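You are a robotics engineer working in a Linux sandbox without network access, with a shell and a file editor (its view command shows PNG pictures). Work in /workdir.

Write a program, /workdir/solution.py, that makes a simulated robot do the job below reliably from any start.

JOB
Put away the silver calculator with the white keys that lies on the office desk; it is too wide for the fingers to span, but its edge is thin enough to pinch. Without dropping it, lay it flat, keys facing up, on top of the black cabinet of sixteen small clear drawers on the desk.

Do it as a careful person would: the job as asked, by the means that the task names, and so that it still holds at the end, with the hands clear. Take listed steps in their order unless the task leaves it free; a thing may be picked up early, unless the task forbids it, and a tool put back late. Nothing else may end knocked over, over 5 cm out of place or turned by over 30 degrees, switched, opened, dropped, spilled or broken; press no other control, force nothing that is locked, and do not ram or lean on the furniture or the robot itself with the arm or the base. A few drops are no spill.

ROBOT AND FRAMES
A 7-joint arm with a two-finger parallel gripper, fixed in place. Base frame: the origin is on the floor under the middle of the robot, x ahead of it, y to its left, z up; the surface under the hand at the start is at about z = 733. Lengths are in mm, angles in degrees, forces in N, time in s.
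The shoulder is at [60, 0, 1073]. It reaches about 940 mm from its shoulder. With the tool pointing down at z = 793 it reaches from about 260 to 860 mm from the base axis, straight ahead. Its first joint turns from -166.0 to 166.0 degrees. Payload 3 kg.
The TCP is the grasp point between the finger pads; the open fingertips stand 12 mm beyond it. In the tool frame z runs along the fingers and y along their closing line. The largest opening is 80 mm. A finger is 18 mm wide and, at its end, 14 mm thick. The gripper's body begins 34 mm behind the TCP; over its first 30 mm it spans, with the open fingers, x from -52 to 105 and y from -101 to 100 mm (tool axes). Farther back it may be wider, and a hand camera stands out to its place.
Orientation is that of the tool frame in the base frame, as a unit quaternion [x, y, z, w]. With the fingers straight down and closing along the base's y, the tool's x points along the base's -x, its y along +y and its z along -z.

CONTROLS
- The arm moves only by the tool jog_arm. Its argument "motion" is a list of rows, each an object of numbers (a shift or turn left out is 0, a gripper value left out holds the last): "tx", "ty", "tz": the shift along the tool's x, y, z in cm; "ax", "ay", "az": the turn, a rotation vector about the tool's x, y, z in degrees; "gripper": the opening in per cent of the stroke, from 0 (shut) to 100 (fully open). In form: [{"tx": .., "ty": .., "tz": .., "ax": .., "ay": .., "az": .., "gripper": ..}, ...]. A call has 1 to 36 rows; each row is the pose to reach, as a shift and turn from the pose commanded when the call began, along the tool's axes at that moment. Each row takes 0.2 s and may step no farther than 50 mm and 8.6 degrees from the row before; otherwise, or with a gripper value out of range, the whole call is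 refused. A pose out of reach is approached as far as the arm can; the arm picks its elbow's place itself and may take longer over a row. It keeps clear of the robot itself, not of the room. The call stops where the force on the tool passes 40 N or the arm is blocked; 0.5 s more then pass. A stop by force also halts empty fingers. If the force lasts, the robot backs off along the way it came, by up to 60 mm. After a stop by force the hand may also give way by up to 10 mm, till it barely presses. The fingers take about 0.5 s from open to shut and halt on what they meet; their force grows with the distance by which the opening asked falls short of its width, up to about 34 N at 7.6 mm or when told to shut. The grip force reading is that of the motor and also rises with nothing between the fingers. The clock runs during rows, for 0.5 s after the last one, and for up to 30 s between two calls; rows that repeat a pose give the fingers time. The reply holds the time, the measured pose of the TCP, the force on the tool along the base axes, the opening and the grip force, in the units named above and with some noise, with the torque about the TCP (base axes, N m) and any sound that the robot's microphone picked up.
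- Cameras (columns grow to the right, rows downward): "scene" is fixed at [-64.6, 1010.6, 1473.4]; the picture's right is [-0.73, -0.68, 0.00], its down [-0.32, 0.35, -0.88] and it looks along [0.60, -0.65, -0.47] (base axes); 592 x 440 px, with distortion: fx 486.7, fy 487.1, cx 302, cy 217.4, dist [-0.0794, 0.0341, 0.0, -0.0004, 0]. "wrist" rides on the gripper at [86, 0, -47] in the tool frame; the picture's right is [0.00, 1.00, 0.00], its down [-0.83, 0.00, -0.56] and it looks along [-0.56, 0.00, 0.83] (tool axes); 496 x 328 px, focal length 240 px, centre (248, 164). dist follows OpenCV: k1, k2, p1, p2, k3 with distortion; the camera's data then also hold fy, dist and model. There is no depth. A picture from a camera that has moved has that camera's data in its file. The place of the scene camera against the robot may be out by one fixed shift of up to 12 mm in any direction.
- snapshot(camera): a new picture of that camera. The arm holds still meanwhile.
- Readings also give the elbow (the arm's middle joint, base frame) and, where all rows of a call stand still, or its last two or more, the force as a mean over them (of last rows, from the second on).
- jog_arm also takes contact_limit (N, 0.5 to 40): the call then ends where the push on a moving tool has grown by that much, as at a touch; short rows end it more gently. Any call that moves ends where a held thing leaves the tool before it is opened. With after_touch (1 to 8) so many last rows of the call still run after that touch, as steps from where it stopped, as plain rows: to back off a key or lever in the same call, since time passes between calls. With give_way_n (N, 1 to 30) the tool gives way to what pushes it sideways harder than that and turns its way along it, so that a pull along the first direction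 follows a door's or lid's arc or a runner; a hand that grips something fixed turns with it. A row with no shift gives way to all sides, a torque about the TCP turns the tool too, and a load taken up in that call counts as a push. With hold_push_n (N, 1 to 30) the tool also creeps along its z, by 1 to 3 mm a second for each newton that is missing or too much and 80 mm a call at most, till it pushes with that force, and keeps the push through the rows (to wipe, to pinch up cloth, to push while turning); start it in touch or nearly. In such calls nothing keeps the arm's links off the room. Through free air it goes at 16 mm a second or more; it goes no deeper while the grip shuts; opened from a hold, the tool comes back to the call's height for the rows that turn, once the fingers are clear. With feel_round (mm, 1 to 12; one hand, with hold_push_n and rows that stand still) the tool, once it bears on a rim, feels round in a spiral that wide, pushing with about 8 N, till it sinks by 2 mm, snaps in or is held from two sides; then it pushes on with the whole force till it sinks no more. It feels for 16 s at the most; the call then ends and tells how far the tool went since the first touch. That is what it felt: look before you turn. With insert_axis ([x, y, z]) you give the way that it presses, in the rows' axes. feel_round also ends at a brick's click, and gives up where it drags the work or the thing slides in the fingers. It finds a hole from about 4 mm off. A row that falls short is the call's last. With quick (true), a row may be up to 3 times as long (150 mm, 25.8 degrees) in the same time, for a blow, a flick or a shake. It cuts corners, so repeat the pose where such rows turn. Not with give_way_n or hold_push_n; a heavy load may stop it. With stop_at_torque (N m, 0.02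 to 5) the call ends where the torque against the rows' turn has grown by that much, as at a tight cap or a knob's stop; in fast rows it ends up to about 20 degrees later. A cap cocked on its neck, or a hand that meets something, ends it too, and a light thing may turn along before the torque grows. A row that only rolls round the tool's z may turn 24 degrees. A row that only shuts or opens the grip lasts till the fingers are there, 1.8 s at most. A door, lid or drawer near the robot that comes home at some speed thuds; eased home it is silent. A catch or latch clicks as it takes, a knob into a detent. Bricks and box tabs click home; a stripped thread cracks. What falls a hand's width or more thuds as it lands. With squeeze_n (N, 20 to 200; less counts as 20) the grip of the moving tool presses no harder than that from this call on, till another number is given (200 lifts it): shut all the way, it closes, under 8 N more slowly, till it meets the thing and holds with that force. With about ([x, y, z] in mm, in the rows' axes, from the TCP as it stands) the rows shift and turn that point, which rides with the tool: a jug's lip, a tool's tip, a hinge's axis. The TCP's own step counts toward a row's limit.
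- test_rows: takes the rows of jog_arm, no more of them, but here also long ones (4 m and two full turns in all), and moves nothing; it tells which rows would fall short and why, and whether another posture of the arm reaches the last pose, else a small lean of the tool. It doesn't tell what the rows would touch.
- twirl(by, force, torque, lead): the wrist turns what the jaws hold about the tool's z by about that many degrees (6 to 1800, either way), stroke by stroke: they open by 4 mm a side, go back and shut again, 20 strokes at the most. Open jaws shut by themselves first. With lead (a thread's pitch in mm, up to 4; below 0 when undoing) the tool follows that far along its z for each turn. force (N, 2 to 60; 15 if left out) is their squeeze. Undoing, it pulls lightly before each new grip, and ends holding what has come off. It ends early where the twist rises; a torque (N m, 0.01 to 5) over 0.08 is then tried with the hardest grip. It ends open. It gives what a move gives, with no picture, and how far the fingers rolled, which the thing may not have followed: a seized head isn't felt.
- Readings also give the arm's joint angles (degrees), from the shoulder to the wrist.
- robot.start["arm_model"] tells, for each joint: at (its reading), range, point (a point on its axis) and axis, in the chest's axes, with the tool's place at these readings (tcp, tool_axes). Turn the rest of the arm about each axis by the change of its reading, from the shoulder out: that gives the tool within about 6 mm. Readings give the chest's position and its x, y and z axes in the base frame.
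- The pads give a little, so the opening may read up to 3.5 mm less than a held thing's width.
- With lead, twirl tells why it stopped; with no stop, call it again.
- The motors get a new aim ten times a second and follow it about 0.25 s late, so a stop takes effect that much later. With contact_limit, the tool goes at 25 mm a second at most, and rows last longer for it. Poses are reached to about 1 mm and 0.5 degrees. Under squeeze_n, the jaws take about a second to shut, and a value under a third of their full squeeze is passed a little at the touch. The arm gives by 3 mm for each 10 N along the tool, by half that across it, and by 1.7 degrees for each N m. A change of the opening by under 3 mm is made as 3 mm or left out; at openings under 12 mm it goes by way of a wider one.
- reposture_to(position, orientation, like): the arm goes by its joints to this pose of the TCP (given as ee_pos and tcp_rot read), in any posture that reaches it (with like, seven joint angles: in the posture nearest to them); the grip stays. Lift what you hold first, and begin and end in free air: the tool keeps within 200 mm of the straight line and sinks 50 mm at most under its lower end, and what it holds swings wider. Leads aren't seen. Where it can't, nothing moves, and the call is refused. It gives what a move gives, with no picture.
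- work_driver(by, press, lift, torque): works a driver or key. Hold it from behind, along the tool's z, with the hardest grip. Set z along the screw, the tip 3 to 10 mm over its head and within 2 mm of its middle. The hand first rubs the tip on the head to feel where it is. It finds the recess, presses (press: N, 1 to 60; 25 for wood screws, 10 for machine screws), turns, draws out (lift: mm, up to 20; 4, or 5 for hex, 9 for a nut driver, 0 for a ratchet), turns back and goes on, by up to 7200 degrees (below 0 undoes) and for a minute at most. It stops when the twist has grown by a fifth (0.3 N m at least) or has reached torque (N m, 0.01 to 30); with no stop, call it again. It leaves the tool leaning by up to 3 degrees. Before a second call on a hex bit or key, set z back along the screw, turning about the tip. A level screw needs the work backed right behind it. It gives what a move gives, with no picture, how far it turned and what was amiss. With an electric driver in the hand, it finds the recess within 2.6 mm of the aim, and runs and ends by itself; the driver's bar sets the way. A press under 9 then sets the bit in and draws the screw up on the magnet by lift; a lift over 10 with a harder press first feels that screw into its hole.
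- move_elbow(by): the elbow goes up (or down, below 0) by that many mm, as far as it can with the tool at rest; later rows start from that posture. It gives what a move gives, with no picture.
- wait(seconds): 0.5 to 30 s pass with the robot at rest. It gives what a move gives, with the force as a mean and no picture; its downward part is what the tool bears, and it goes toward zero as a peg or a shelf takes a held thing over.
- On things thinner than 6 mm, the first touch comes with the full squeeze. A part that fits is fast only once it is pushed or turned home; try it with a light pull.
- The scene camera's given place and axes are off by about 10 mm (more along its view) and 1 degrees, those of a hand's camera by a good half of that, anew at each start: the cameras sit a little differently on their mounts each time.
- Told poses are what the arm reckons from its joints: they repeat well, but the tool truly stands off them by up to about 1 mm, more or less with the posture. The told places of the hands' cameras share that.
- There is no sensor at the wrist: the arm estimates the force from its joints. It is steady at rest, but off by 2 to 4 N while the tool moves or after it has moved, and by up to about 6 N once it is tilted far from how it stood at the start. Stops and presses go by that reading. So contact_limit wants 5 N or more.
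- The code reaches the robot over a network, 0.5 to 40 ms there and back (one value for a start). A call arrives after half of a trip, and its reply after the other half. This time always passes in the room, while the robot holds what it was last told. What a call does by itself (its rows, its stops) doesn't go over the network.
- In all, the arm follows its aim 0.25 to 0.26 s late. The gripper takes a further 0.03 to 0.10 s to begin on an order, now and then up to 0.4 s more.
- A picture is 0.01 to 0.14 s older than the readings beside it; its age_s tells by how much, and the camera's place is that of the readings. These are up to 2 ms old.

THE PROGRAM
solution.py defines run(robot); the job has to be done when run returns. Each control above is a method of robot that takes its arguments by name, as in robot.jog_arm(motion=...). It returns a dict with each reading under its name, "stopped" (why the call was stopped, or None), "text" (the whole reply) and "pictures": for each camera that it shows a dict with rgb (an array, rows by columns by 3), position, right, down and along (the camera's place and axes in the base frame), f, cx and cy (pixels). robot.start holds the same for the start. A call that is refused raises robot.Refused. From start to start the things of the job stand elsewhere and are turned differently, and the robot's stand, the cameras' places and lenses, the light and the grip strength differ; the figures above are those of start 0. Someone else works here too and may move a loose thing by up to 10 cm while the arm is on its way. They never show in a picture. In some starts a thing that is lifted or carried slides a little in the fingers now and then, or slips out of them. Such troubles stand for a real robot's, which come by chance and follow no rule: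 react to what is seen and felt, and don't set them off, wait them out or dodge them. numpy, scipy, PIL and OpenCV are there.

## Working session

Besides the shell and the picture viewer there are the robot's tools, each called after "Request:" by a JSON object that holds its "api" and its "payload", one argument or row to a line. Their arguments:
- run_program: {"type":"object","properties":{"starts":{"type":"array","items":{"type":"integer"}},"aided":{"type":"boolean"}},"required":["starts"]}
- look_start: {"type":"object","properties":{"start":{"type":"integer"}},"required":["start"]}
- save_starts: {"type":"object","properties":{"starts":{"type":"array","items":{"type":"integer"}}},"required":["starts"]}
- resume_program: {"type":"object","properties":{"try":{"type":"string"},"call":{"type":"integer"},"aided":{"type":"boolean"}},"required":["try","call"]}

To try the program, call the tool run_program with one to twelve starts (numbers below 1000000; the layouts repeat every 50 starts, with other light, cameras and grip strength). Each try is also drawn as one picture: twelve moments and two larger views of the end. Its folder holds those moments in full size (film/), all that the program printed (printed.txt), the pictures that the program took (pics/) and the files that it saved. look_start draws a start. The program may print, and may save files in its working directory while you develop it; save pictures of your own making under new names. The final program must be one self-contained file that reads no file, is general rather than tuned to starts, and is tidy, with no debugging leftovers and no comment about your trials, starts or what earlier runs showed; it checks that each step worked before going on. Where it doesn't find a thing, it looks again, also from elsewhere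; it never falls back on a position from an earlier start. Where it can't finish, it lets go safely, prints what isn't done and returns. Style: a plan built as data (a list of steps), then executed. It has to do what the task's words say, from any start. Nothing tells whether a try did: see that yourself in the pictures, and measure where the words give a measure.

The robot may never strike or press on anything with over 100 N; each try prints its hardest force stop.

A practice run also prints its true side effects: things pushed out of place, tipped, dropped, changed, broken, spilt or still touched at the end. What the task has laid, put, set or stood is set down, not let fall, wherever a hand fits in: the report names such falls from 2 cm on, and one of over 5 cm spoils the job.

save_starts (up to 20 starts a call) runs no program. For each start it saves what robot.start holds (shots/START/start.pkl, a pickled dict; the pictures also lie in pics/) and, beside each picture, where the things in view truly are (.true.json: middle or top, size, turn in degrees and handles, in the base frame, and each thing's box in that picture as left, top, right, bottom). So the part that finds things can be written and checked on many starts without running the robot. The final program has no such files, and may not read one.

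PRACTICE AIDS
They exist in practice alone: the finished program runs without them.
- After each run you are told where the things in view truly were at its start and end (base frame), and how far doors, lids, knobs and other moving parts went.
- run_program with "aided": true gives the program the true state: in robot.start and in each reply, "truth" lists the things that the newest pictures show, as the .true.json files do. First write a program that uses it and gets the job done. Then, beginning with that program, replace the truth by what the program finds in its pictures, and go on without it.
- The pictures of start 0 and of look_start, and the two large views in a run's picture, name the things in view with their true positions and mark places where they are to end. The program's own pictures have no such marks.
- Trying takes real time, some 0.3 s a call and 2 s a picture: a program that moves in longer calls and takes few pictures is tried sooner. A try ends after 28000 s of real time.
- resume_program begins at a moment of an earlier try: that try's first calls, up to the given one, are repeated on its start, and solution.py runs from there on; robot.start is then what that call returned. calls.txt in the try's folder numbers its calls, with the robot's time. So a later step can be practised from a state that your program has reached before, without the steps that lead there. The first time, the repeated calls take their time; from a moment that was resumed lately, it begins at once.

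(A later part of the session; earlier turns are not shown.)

```bash
cd /workdir && sed -n 1,420p solution.py
```

```text
"""Lay the calculator flat, keys up, on top of the cabinet of small drawers.

The calculator is too wide for the fingers. It is therefore slid to a free edge of the desk,
pushed a little over it and pinched there with a level hand. On the cabinet the same is done in
reverse: it is set down across the front edge and then pushed fully onto the top.

Lengths are in mm, angles in degrees, forces in N. PLAN, at the end, lists the steps.
"""
from collections import namedtuple
from itertools import product

import cv2
import numpy as np
from scipy.optimize import least_squares
from scipy.spatial.transform import Rotation

CALC_WIDTH, CALC_LENGTH, CALC_THICKNESS = 100.0, 145.0, 18.0
CAB_WIDTH, CAB_DEPTH, CAB_HEIGHT = 400.0, 160.0, 300.0
ROUGH_DESK_LEVEL = 733.0    # only seeds the first search; the true level is measured

MAX_ROWS = 36               # in one call of jog_arm
STROKE = 80.0               # widest opening of the fingers
FINGERTIP = 12.0            # how far the fingertips stand beyond the TCP
FINGER_HALF_WIDTH = 9.0
BALANCE = 16.0              # an overhanging calculator keeps its middle this far inside the edge
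PINCH_REACH = 36.0          # from the TCP to the middle of the pinched calculator
STAGING = 70.0              # the calculator is lined up with its middle this far inside the edge
RUN_PER_DEGREE = 1.6        # it follows a turn of the fingers only while it slides
DRAG_PRESS = 12.0           # with this force the fingertips bear on it to slide it
MIN_LIKENESS = 0.6          # least correlation at which a pattern counts as seen
MIN_CLOSE_LIKENESS = 0.4    # and that with the fingers right at it
MAX_ATTEMPTS = 8

UNKNOWN, ON_DESK, IN_HAND, ON_CABINET = "out of sight", "on the desk", "in hand", "on the cabinet"

# Spread fingers steer the calculator best; shut, leaning ones get at it in a tight spot.
Touch = namedtuple("Touch", "side pitch opening cost")
TOUCHES = [Touch(90, 90, 52, 0), Touch(-90, 90, 52, 40)]
TOUCHES += [Touch(90 + turn, 72, 0, 100 + abs(turn) / 3) for turn in range(-180, 180, 45)]

UP = np.array([0.0, 0.0, 1.0])
FAR = 3000.0


class Trouble(Exception):
    """A step did not have the effect that it should have."""


# ---------------------------------------------------------------------------------- geometry

Pose = namedtuple("Pose", "position axes")


def direction(heading):
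    return np.array([np.cos(np.radians(heading)), np.sin(np.radians(heading)), 0.0])


def bearing(vector):
    return np.degrees(np.arctan2(vector[1], vector[0]))


def wrap(angle, period=360.0):
    return (angle + period / 2) % period - period / 2


def tool_axes(heading, pitch=90.0, roll=0.0):
    """Fingers `pitch` below level; the camera is under them at roll 0, over them at 180."""
    return Rotation.from_euler("ZYZ", [heading, 90 + pitch, roll], degrees=True).as_matrix()


def shifted(pose, shift):
    return Pose(pose.position + shift, pose.axes)


class Frame:
    """An upright frame. A thing's origin is under its middle; an edge's y points inward."""

    def __init__(self, origin, yaw):
        self.origin = np.array(origin, float)
        self.yaw = float(yaw)
        self.axes = np.column_stack([direction(yaw), direction(yaw + 90), UP])
        self.inward = self.axes[:, 1]

    def to_base(self, points):
        return np.asarray(points, float) @ self.axes.T + self.origin

    def to_local(self, points):
        return (np.asarray(points, float) - self.origin) @ self.axes

    def at(self, x, y, z=0.0, turn=0.0):
        return Frame(self.to_base([x, y, z]), self.yaw + turn)


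def corners(calculator):
    return calculator.to_base([(x * CALC_WIDTH, y * CALC_LENGTH, 0)
                               for x, y in product((-0.5, 0.5), repeat=2)])


# ------------------------------------------------------------------------------------ vision

Match = namedtuple("Match", "score frame")
SKETCH_CELL = 5.0


def tone(colours):
    """Colours on a log scale, with hue stressed: glare and shade change it less than brightness."""
    logs = np.log(colours + 20)
    return 5 * logs - 4 * logs.mean(-1, keepdims=True)


class Pattern:
    """A face's look: a coarse sketch for the search and a grid of points for the fine fit."""

    def __init__(self, sketch, points, colours, detail):
        self.sketch = sketch
        self.detail = detail    # size of the finest feature
        self.points = points.reshape(-1, 3)
        self.tones = tone(colours.reshape(-1, 3))
        u, v = np.meshgrid(*(np.linspace(-1, 1, n) for n in points.shape[:2]), indexing="ij")
        self.shading = np.dstack([u ** 0, u, v, u * u, u * v, v * v]).reshape(-1, 6)


def paint(size, ground, patches, cell, blur):
    """Draw (x, y, width, length, colour) patches; gives every cell's x, y and colour."""
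    fine = cell / 4
    xs, ys = (fine * (np.arange(n) - (n - 1) / 2) for n in 4 * np.round(np.divide(size, cell)))
    image = np.full((len(ys), len(xs), 3), ground, np.float32)
    for x, y, width, length, colour in patches:
        image[np.ix_(np.abs(ys - y) < length / 2, np.abs(xs - x) < width / 2)] = colour
    layers = [*np.meshgrid(xs, ys), cv2.GaussianBlur(image, (0, 0), blur / fine)]
    return [cv2.resize(a, None, fx=0.25, fy=0.25, interpolation=cv2.INTER_AREA) for a in layers]


def calculator_pattern():
    """The calculator's sloping face, with the display toward +y."""
    wood, silver, white, grey, ink = 80, 212, 232, 155, 40
    green, red, blue = (195, 210, 165), (190, 55, 40), (55, 95, 165)
    keys = list(product((-32.7, -10.9, 10.9, 32.7), (11.8, -5.3, -22.5, -39.9, -57.2)))
    patches = [(0, 0, CALC_WIDTH, CALC_LENGTH, silver), (22.3, 62, 34, 7.7, ink),
               (-22, 62.6, 30, 3, grey), (0, 42.7, 76, 20, green), (5.2, 42.3, 3.6, 14, ink)]
    for x in (17, 28.4):
        patches += [(x, 42.3, 9.4, 13.8, ink), (x, 42.3, 4.2, 10, green)]
    for x, y in keys:
        patches += [(x, y, 16, 12, white), (x, y, 4, 5, grey)]
    patches += [(-32.6, 12, 17, 12.4, red), (10.6, -57.4, 17, 13, blue)]
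    x, y, colours = paint((88, 136), wood, patches, 2, 1.2)
    points = np.dstack([x, y, 15.6 + 0.056 * y + 1.3 * (y < 24)])
    sketch = paint((190, 190), wood, patches, SKETCH_CELL, 2)[2].min(2)
    return Pattern(sketch, points, colours, 1.2)


def cabinet_pattern():
    """The cabinet's front, which faces -y: four by four pale drawers in a black frame."""
    black, pale = 30, 110
    drawers = [(96.2 * i, 73 * j + 0.5, 89, 65, pale)
               for i, j in product((-1.5, -0.5, 0.5, 1.5), repeat=2)]
    x, z, colours = paint((CAB_WIDTH - 4, CAB_HEIGHT - 4), black, drawers, SKETCH_CELL, 2.5)
    points = np.dstack([x, np.full_like(x, -CAB_DEPTH / 2), z + CAB_HEIGHT / 2])
    return Pattern(colours.min(2), points, colours, 2.5)


CALCULATOR, CABINET = calculator_pattern(), cabinet_pattern()


class View:
    """A picture and its camera. `mount` corrects the camera's told place (shift, then turn)."""

    def __init__(self, picture, mount=np.zeros(6), fingers=()):
        self.picture, self.fingers = picture, fingers
        told = np.column_stack([picture["right"], picture["down"], picture["along"]])
        self.position = picture["position"] + told @ mount[:3]
        self.axes = told @ Rotation.from_rotvec(mount[3:], degrees=True).as_matrix()

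    def remounted(self, mount):
        return View(self.picture, mount, self.fingers)

    def project(self, points):
        lens = self.picture
        local = (points - self.position) @ self.axes
        x, y = (local[..., k] / np.maximum(local[..., 2], 1) for k in (0, 1))
        k1, k2, p1, p2, k3 = lens.get("dist", np.zeros(5))
        r2 = np.minimum(x * x + y * y, 1.5)
        gain = 1 + r2 * (k1 + r2 * (k2 + r2 * k3)) + 2 * (p1 * y + p2 * x)
        return np.stack([lens["f"] * (x * gain + p2 * r2) + lens["cx"],
                         lens.get("fy", lens["f"]) * (y * gain + p1 * r2) + lens["cy"]], -1)

    def image(self, blur):
        """The picture blurred by so many pixels, with NaN where the fingers hide it."""
        image = cv2.GaussianBlur(np.asarray(self.picture["rgb"], np.float32), (0, 0), blur)
        for finger in self.fingers:
            outline = cv2.convexHull(self.project(finger).astype(np.int32))
            cv2.fillConvexPoly(image, outline, [np.nan] * 3)
        return image

    def sample(self, image, points):
        """The colours at a grid of points in space; NaN where they are out of sight."""
        pixels = np.clip(self.project(points), -10, 10000).astype(np.float32)
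        return cv2.remap(image, pixels, None, cv2.INTER_LINEAR, borderValue=[np.nan] * 3)


def likeness(view, image, pattern, places):
    """Correlation, smooth shading aside, with the pattern put at each (x, y, z, yaw) place."""
    turns = Rotation.from_rotvec(places[:, 3:] * UP, degrees=True).as_matrix()
    seen = view.sample(image, pattern.points @ turns.transpose(0, 2, 1) + places[:, None, :3])
    shown = np.isfinite(seen[..., :1])
    shading = pattern.shading * shown
    normal = pattern.shading.T @ shading + 1e-6 * np.eye(6)
    a, b = (c - shading @ np.linalg.solve(normal, pattern.shading.T @ c)
            for c in (np.where(shown, tone(seen), 0), pattern.tones * shown))
    ab, aa, bb = (np.einsum("nij,nij->n", u, v) for u, v in ((a, b), (a, a), (b, b)))
    trust = np.minimum(1, shown.mean((1, 2)) / 0.4) ** 0.5    # a small part may fit by chance
    return trust * ab / np.sqrt(aa * bb + 1)


def align(view, pattern, guess, free_height=False, scales=(2, 1, 0.5, 0.25, 0.12)):
    """Shift and turn a guessed frame, in ever finer steps, till the pattern fits best."""
    ray = guess.to_base(pattern.points.mean(0)) - view.position
    distance = np.linalg.norm(ray)
    ways = [(pattern.detail, 0, 0, 0), (0, pattern.detail, 0, 0), (0, 0, 0, 1)]
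    if free_height:
        ways.append((*(3 * pattern.detail * ray / distance), 0))
    moves = np.array(list(product((0, -1, 1), repeat=len(ways)))) @ np.array(ways)
    place = np.r_[guess.origin, guess.yaw]
    for scale in scales:
        image = view.image(view.picture["f"] / distance * pattern.detail * max(0.8, 0.6 * scale))
        for _ in range(8):
            scores = likeness(view, image, pattern, place + scale * moves)
            if scores.argmax() == 0:
                break
            place = place + scale * moves[scores.argmax()]
    return Match(scores.max(), Frame(place[:3], place[3]))


def best_of(matches):
    return max(matches, key=lambda match: match.score)


def search_calculator(view, centre, radius, free_height=False):
    """The best match of the calculator within `radius` of `centre`, lying at its level."""
    size = len(CALCULATOR.sketch)
    middle = (size - 1) / 2
    ticks = np.arange(-radius, radius + size * SKETCH_CELL, SKETCH_CELL) - middle * SKETCH_CELL
    x, y = np.meshgrid(ticks, ticks)
    plan = view.sample(view.image(1), centre + np.dstack([x, y, np.full_like(x, CALC_THICKNESS)]))
    plan = np.nan_to_num(plan.min(2), nan=np.median(view.picture["rgb"]))
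    plan += np.random.default_rng(0).normal(0, 20, plan.shape)    # drowns faint look-alikes
    yaws, maps = np.arange(0.0, 180.0, 6.0), []
    for yaw in yaws:
        turn = cv2.getRotationMatrix2D((middle, middle), -yaw, 1)
        sketch = cv2.warpAffine(CALCULATOR.sketch, turn, (size, size),
                                borderMode=cv2.BORDER_REPLICATE)
        maps.append(cv2.matchTemplate(plan, sketch, cv2.TM_CCOEFF_NORMED))
    peaks, peak_yaws = np.max(maps, 0), yaws[np.argmax(maps, 0)]
    matches = []
    for _ in range(6):
        _, _, _, (column, row) = cv2.minMaxLoc(peaks)
        cv2.circle(peaks, (column, row), 4, -1, -1)
        origin = centre + [column * SKETCH_CELL - radius, row * SKETCH_CELL - radius, 0]
        for flip in (0, 180):
            guess = Frame(origin, peak_yaws[row, column] + flip)
            matches.append(align(view, CALCULATOR, guess, scales=(4, 2)))
    return align(view, CALCULATOR, best_of(matches).frame, free_height)


def search_cabinet(view, level):
    """The best match of the cabinet's front among the upright planes that face the camera."""
    def lines(grey):
        filled = np.log(np.nan_to_num(grey, nan=64) + 10)
        return (filled - cv2.GaussianBlur(filled, (0, 0), 3.5)) * np.isfinite(grey)

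    sketch, image = lines(CABINET.sketch), view.image(0.8)
    half_height, half_width = (np.array(sketch.shape) - 1) * SKETCH_CELL / 2
    x, z = np.meshgrid(np.arange(-800, 800, SKETCH_CELL),
                       np.arange(-25, CAB_HEIGHT + 30, SKETCH_CELL))
    foot, ahead = np.r_[view.position[:2], level], bearing(view.axes[:, 2])
    matches = []
    for facing, distance in product(ahead + np.arange(-85, 86, 5), np.geomspace(220, 900, 33)):
        plane = Frame(foot + distance * direction(facing), facing - 90)
        front = lines(view.sample(image, plane.to_base(np.dstack([x, 0 * x, z]))).mean(2))
        scores = cv2.matchTemplate(np.clip(front, -0.2, 0.2), sketch, cv2.TM_CCOEFF)
        _, score, _, (column, row) = cv2.minMaxLoc(scores)
        matches.append(Match(score, plane.at(x[0, column] + half_width, CAB_DEPTH / 2,
                                             z[row, 0] + half_height - CAB_HEIGHT / 2)))
    return align(view, CABINET, best_of(matches).frame, free_height=True)


def fit_mount(views, frames):
    """The hand camera's mount error that makes several sightings of the calculator agree.

    Gives the mount, the calculator's frame and the largest disagreement left, in pixels.
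    """
    marks = np.array([(x, y, CALC_THICKNESS) for x in (-25, 25) for y in (-50, 50)])
    leeway = np.array([20, 20, 20, 2.5, 2.5, 2.5])
    state = np.r_[np.zeros(6), frames[-1].origin, frames[-1].yaw]

    def misfit(trial, pixels):
        points = Frame(trial[6:9], trial[9]).to_base(marks)
        errors = np.array([view.remounted(trial[:6]).project(points) for view in views]) - pixels
        return np.r_[errors.ravel(), trial[:6] / leeway]

    for _ in range(3):
        pixels = []
        for view, frame in zip(views, frames):
            view = view.remounted(state[:6])
            pixels.append(view.project(align(view, CALCULATOR, frame, True).frame.to_base(marks)))
        fit = least_squares(misfit, state, args=(np.array(pixels),))
        state, frames = fit.x, [Frame(fit.x[6:9], fit.x[9])] * len(views)
    return state[:6], frames[0], np.abs(fit.fun).max()


def trace_edge(views, inside, calculator):
    """Scan outward from the frame `inside` for as far as some view shows bare desk.

    That is the desk's edge only if all views show one straight border there; else gives None.
    Only a border at the desk's own level lies at the same place in views from different spots.
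    """
    along, out = np.arange(-200, 200, 4.0), np.arange(500.0)
    y, x = np.meshgrid(-out, along)
    points = inside.to_base(np.dstack([x, y, 0 * x]))
    strips = np.array([tone(view.sample(view.image(0.7), points)) for view in views])
    x, y, _ = np.abs(calculator.to_local(points)).transpose(2, 0, 1)
    strips[:, (x < CALC_WIDTH / 2 + 15) & (y < CALC_LENGTH / 2 + 15)] = np.nan

    def contrast(width):
        steps = np.roll(strips, width, 2) - np.roll(strips, -width, 2)
        steps[:, :, :width] = steps[:, :, -width:] = 0
        return np.linalg.norm(steps, axis=3)

    coarse = contrast(4)
    plain, marked = (coarse < 0.3).sum(1), (coarse > 0.3).sum(1)    # hidden spots count as neither
    stop = (plain > np.maximum(marked, len(along) / 8)).any(0).argmin()
    border = (marked > np.maximum(4 * plain, len(along) / 5)).all(0)
    near = np.nan_to_num(contrast(2)[:, :, stop:stop + 11])
    clear, ys = near.max(2) > np.maximum(0.15, near[..., -1]), -out[stop + near.argmax(2)]
    if not (border[stop:stop + 8].any() and clear.any()):
        return None
    offset, slope = least_squares(lambda line: (line[0] + line[1] * along - ys)[clear],
                                  [np.median(ys[clear]), 0], loss="cauchy").x
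    return inside.at(0, offset, turn=np.degrees(slope))


def find_desk_corner(views, cabinet, calculator):
    """The desk's front and end edges, as frames at the corner where they meet; else None."""
    front = trace_edge(views, cabinet.at(10, -300), calculator)
    if front:
        y = cabinet.to_local(front.origin)[1] + 220
        end = trace_edge(views, cabinet.at(CAB_WIDTH / 2 - 20, y, turn=90), calculator)
        if end and abs(wrap(end.yaw - front.yaw - 90)) < 2:
            front = front.at(front.to_local(end.origin)[0], 0)
            return front, end.at(end.to_local(front.origin)[0], 0)
    return None


# ------------------------------------------------------------------------------ arm postures

Box = namedtuple("Box", "frame low high")
Option = namedtuple("Option", "pose cost then", defaults=[0.0, ()])    # then: poses to jog on to
Route = namedtuple("Route", "cost choices postures")

# The robot stands on a plate that also bears a mast with a head.
PLATE = Box(Frame([0, 0, 0], 0), (-210, -140, 0), (180, 230, 740))
MAST = Box(Frame([-168, 182, 0], 0), (-24, -24, 0), (24, 24, 1500))
HEAD = Box(MAST.frame, (-100, -100, 1500), (100, 100, 1605))

# From behind the mast the arm leans out from under the head, then passes over it by these postures.
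LEAN_OFF_MAST = (0, 3, 30, -10, 0, 0, 0)
OVER_THE_MAST = [(55, -35, 80, 45, 20, 100, 90), (70, -28, 0, 30, 0, 100, 60),
                 (65, -15, 0, 110, 0, 80, 0)]

# Balls (x, y, z, radius) in the tool frame that cover the hand, its fingers and its load.
HAND_BALLS = [(0, y, -68, 36) for y in (-70, -35, 0, 35, 70)] + [
    (88, 0, -58, 26), (-45, 0, -78, 30), (0, 0, -125, 50), (0, 0, -175, 52), (0, 0, -220, 55)]
FINGER_BALLS = [(0, y, -2, 14) for y in (-42, 0, 42)]
LOAD_BALLS = [(x, 0, PINCH_REACH + z, 10) for x in (-65, 0, 65) for z in (-42, 0, 42)]


class Kinematics:
    """The arm's geometry; every method works on many postures at once."""

    def __init__(self, start):
        model = start["arm_model"]
        chest, origin = np.array(start["chest axes"]), np.array(start["chest position"])
        self.zero = np.array(model["at"])
        self.low, self.high = np.array(model["range"]).T
        self.high[3] -= 5    # with the elbow fully folded the wrist is too near the trunk
        self.points = np.array(model["point"]) @ chest + origin
        self.axes = np.array(model["axis"]) @ chest
        self.tcp = np.array(model["tcp"]) @ chest + origin
        self.tool = (np.array(model["tool_axes"]) @ chest).T
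        self.shoulder = self.points[0]

    def forward(self, joints):
        """The TCP, the tool's axes and each joint's point and axis."""
        turn, shift = np.tile(np.eye(3), (len(joints), 1, 1)), np.zeros((len(joints), 3))
        points, axes = [], []
        for point, axis, angle in zip(self.points, self.axes, np.radians(joints - self.zero).T):
            points.append(turn @ point + shift)
            axes.append(turn @ axis)
            turn = turn @ Rotation.from_rotvec(angle[:, None] * axis).as_matrix()
            shift = points[-1] - turn @ point
        return turn @ self.tcp + shift, turn @ self.tool, np.stack(points, 1), np.stack(axes, 1)

    def approach(self, joints, poses, stride):
        """Lead each posture toward its pose, `stride` at a time; also tells which got there."""
        positions, tools = map(np.array, zip(*poses))
        for _ in range(30):
            tcp, tool, points, axes = self.forward(joints)
            turn = Rotation.from_matrix(tools @ tool.transpose(0, 2, 1)).as_rotvec()
            error = np.hstack([(positions - tcp) / 300, turn])
            rates = np.concatenate([np.cross(axes, tcp[:, None] - points) / 300, axes], 2)
            damped = rates.transpose(0, 2, 1) @ rates + 1e-3 * np.eye(6)
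            step = np.degrees(rates @ np.linalg.solve(damped, error[..., None]))[..., 0]
            step /= np.maximum(1, np.abs(step).max(1, keepdims=True) / stride)
            joints = np.clip(joints + step, self.low + 6, self.high - 6)
        return joints, np.linalg.norm(error, axis=1) < 0.003

    def solve(self, poses):
        """Differing postures that reach one of the poses, and which pose each reaches."""
        which = np.repeat(np.arange(len(poses)), max(20, 150 // len(poses)))
        seeds = np.random.default_rng(0).uniform(self.low, self.high, (len(which), 7))
```

View /workdir/runs/038_start2294/film.png

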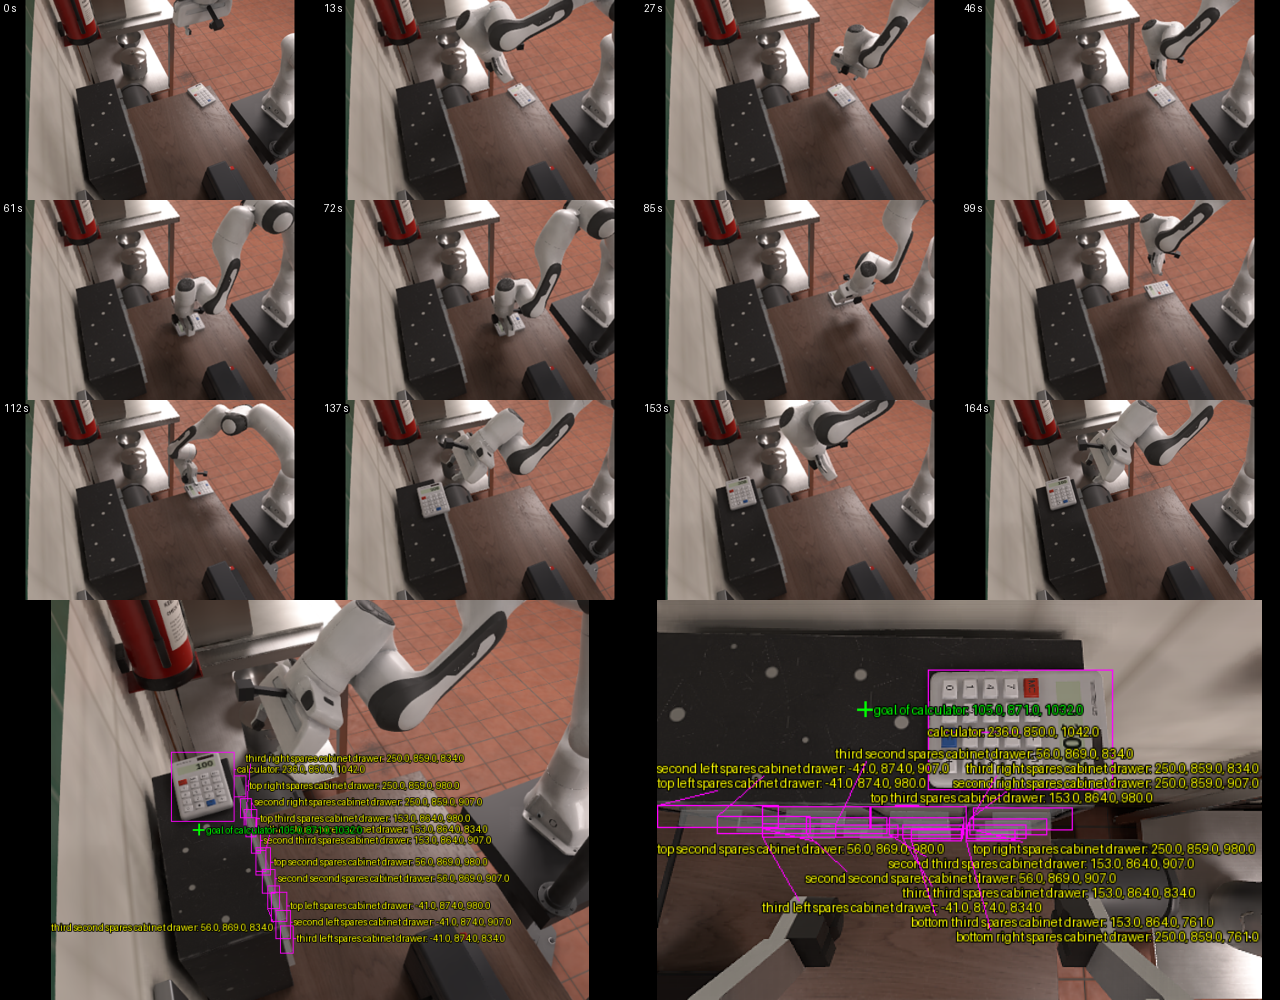

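```bash
cd /workdir && cmp solution.py runs/038_start2294/solution.py && echo same && cat runs/038_start2294/printed.txt
```

```text
same
Could not push it fully onto the top: the calculator seems to have been moved
The calculator lies flat, keys up, on top of the cabinet.
```

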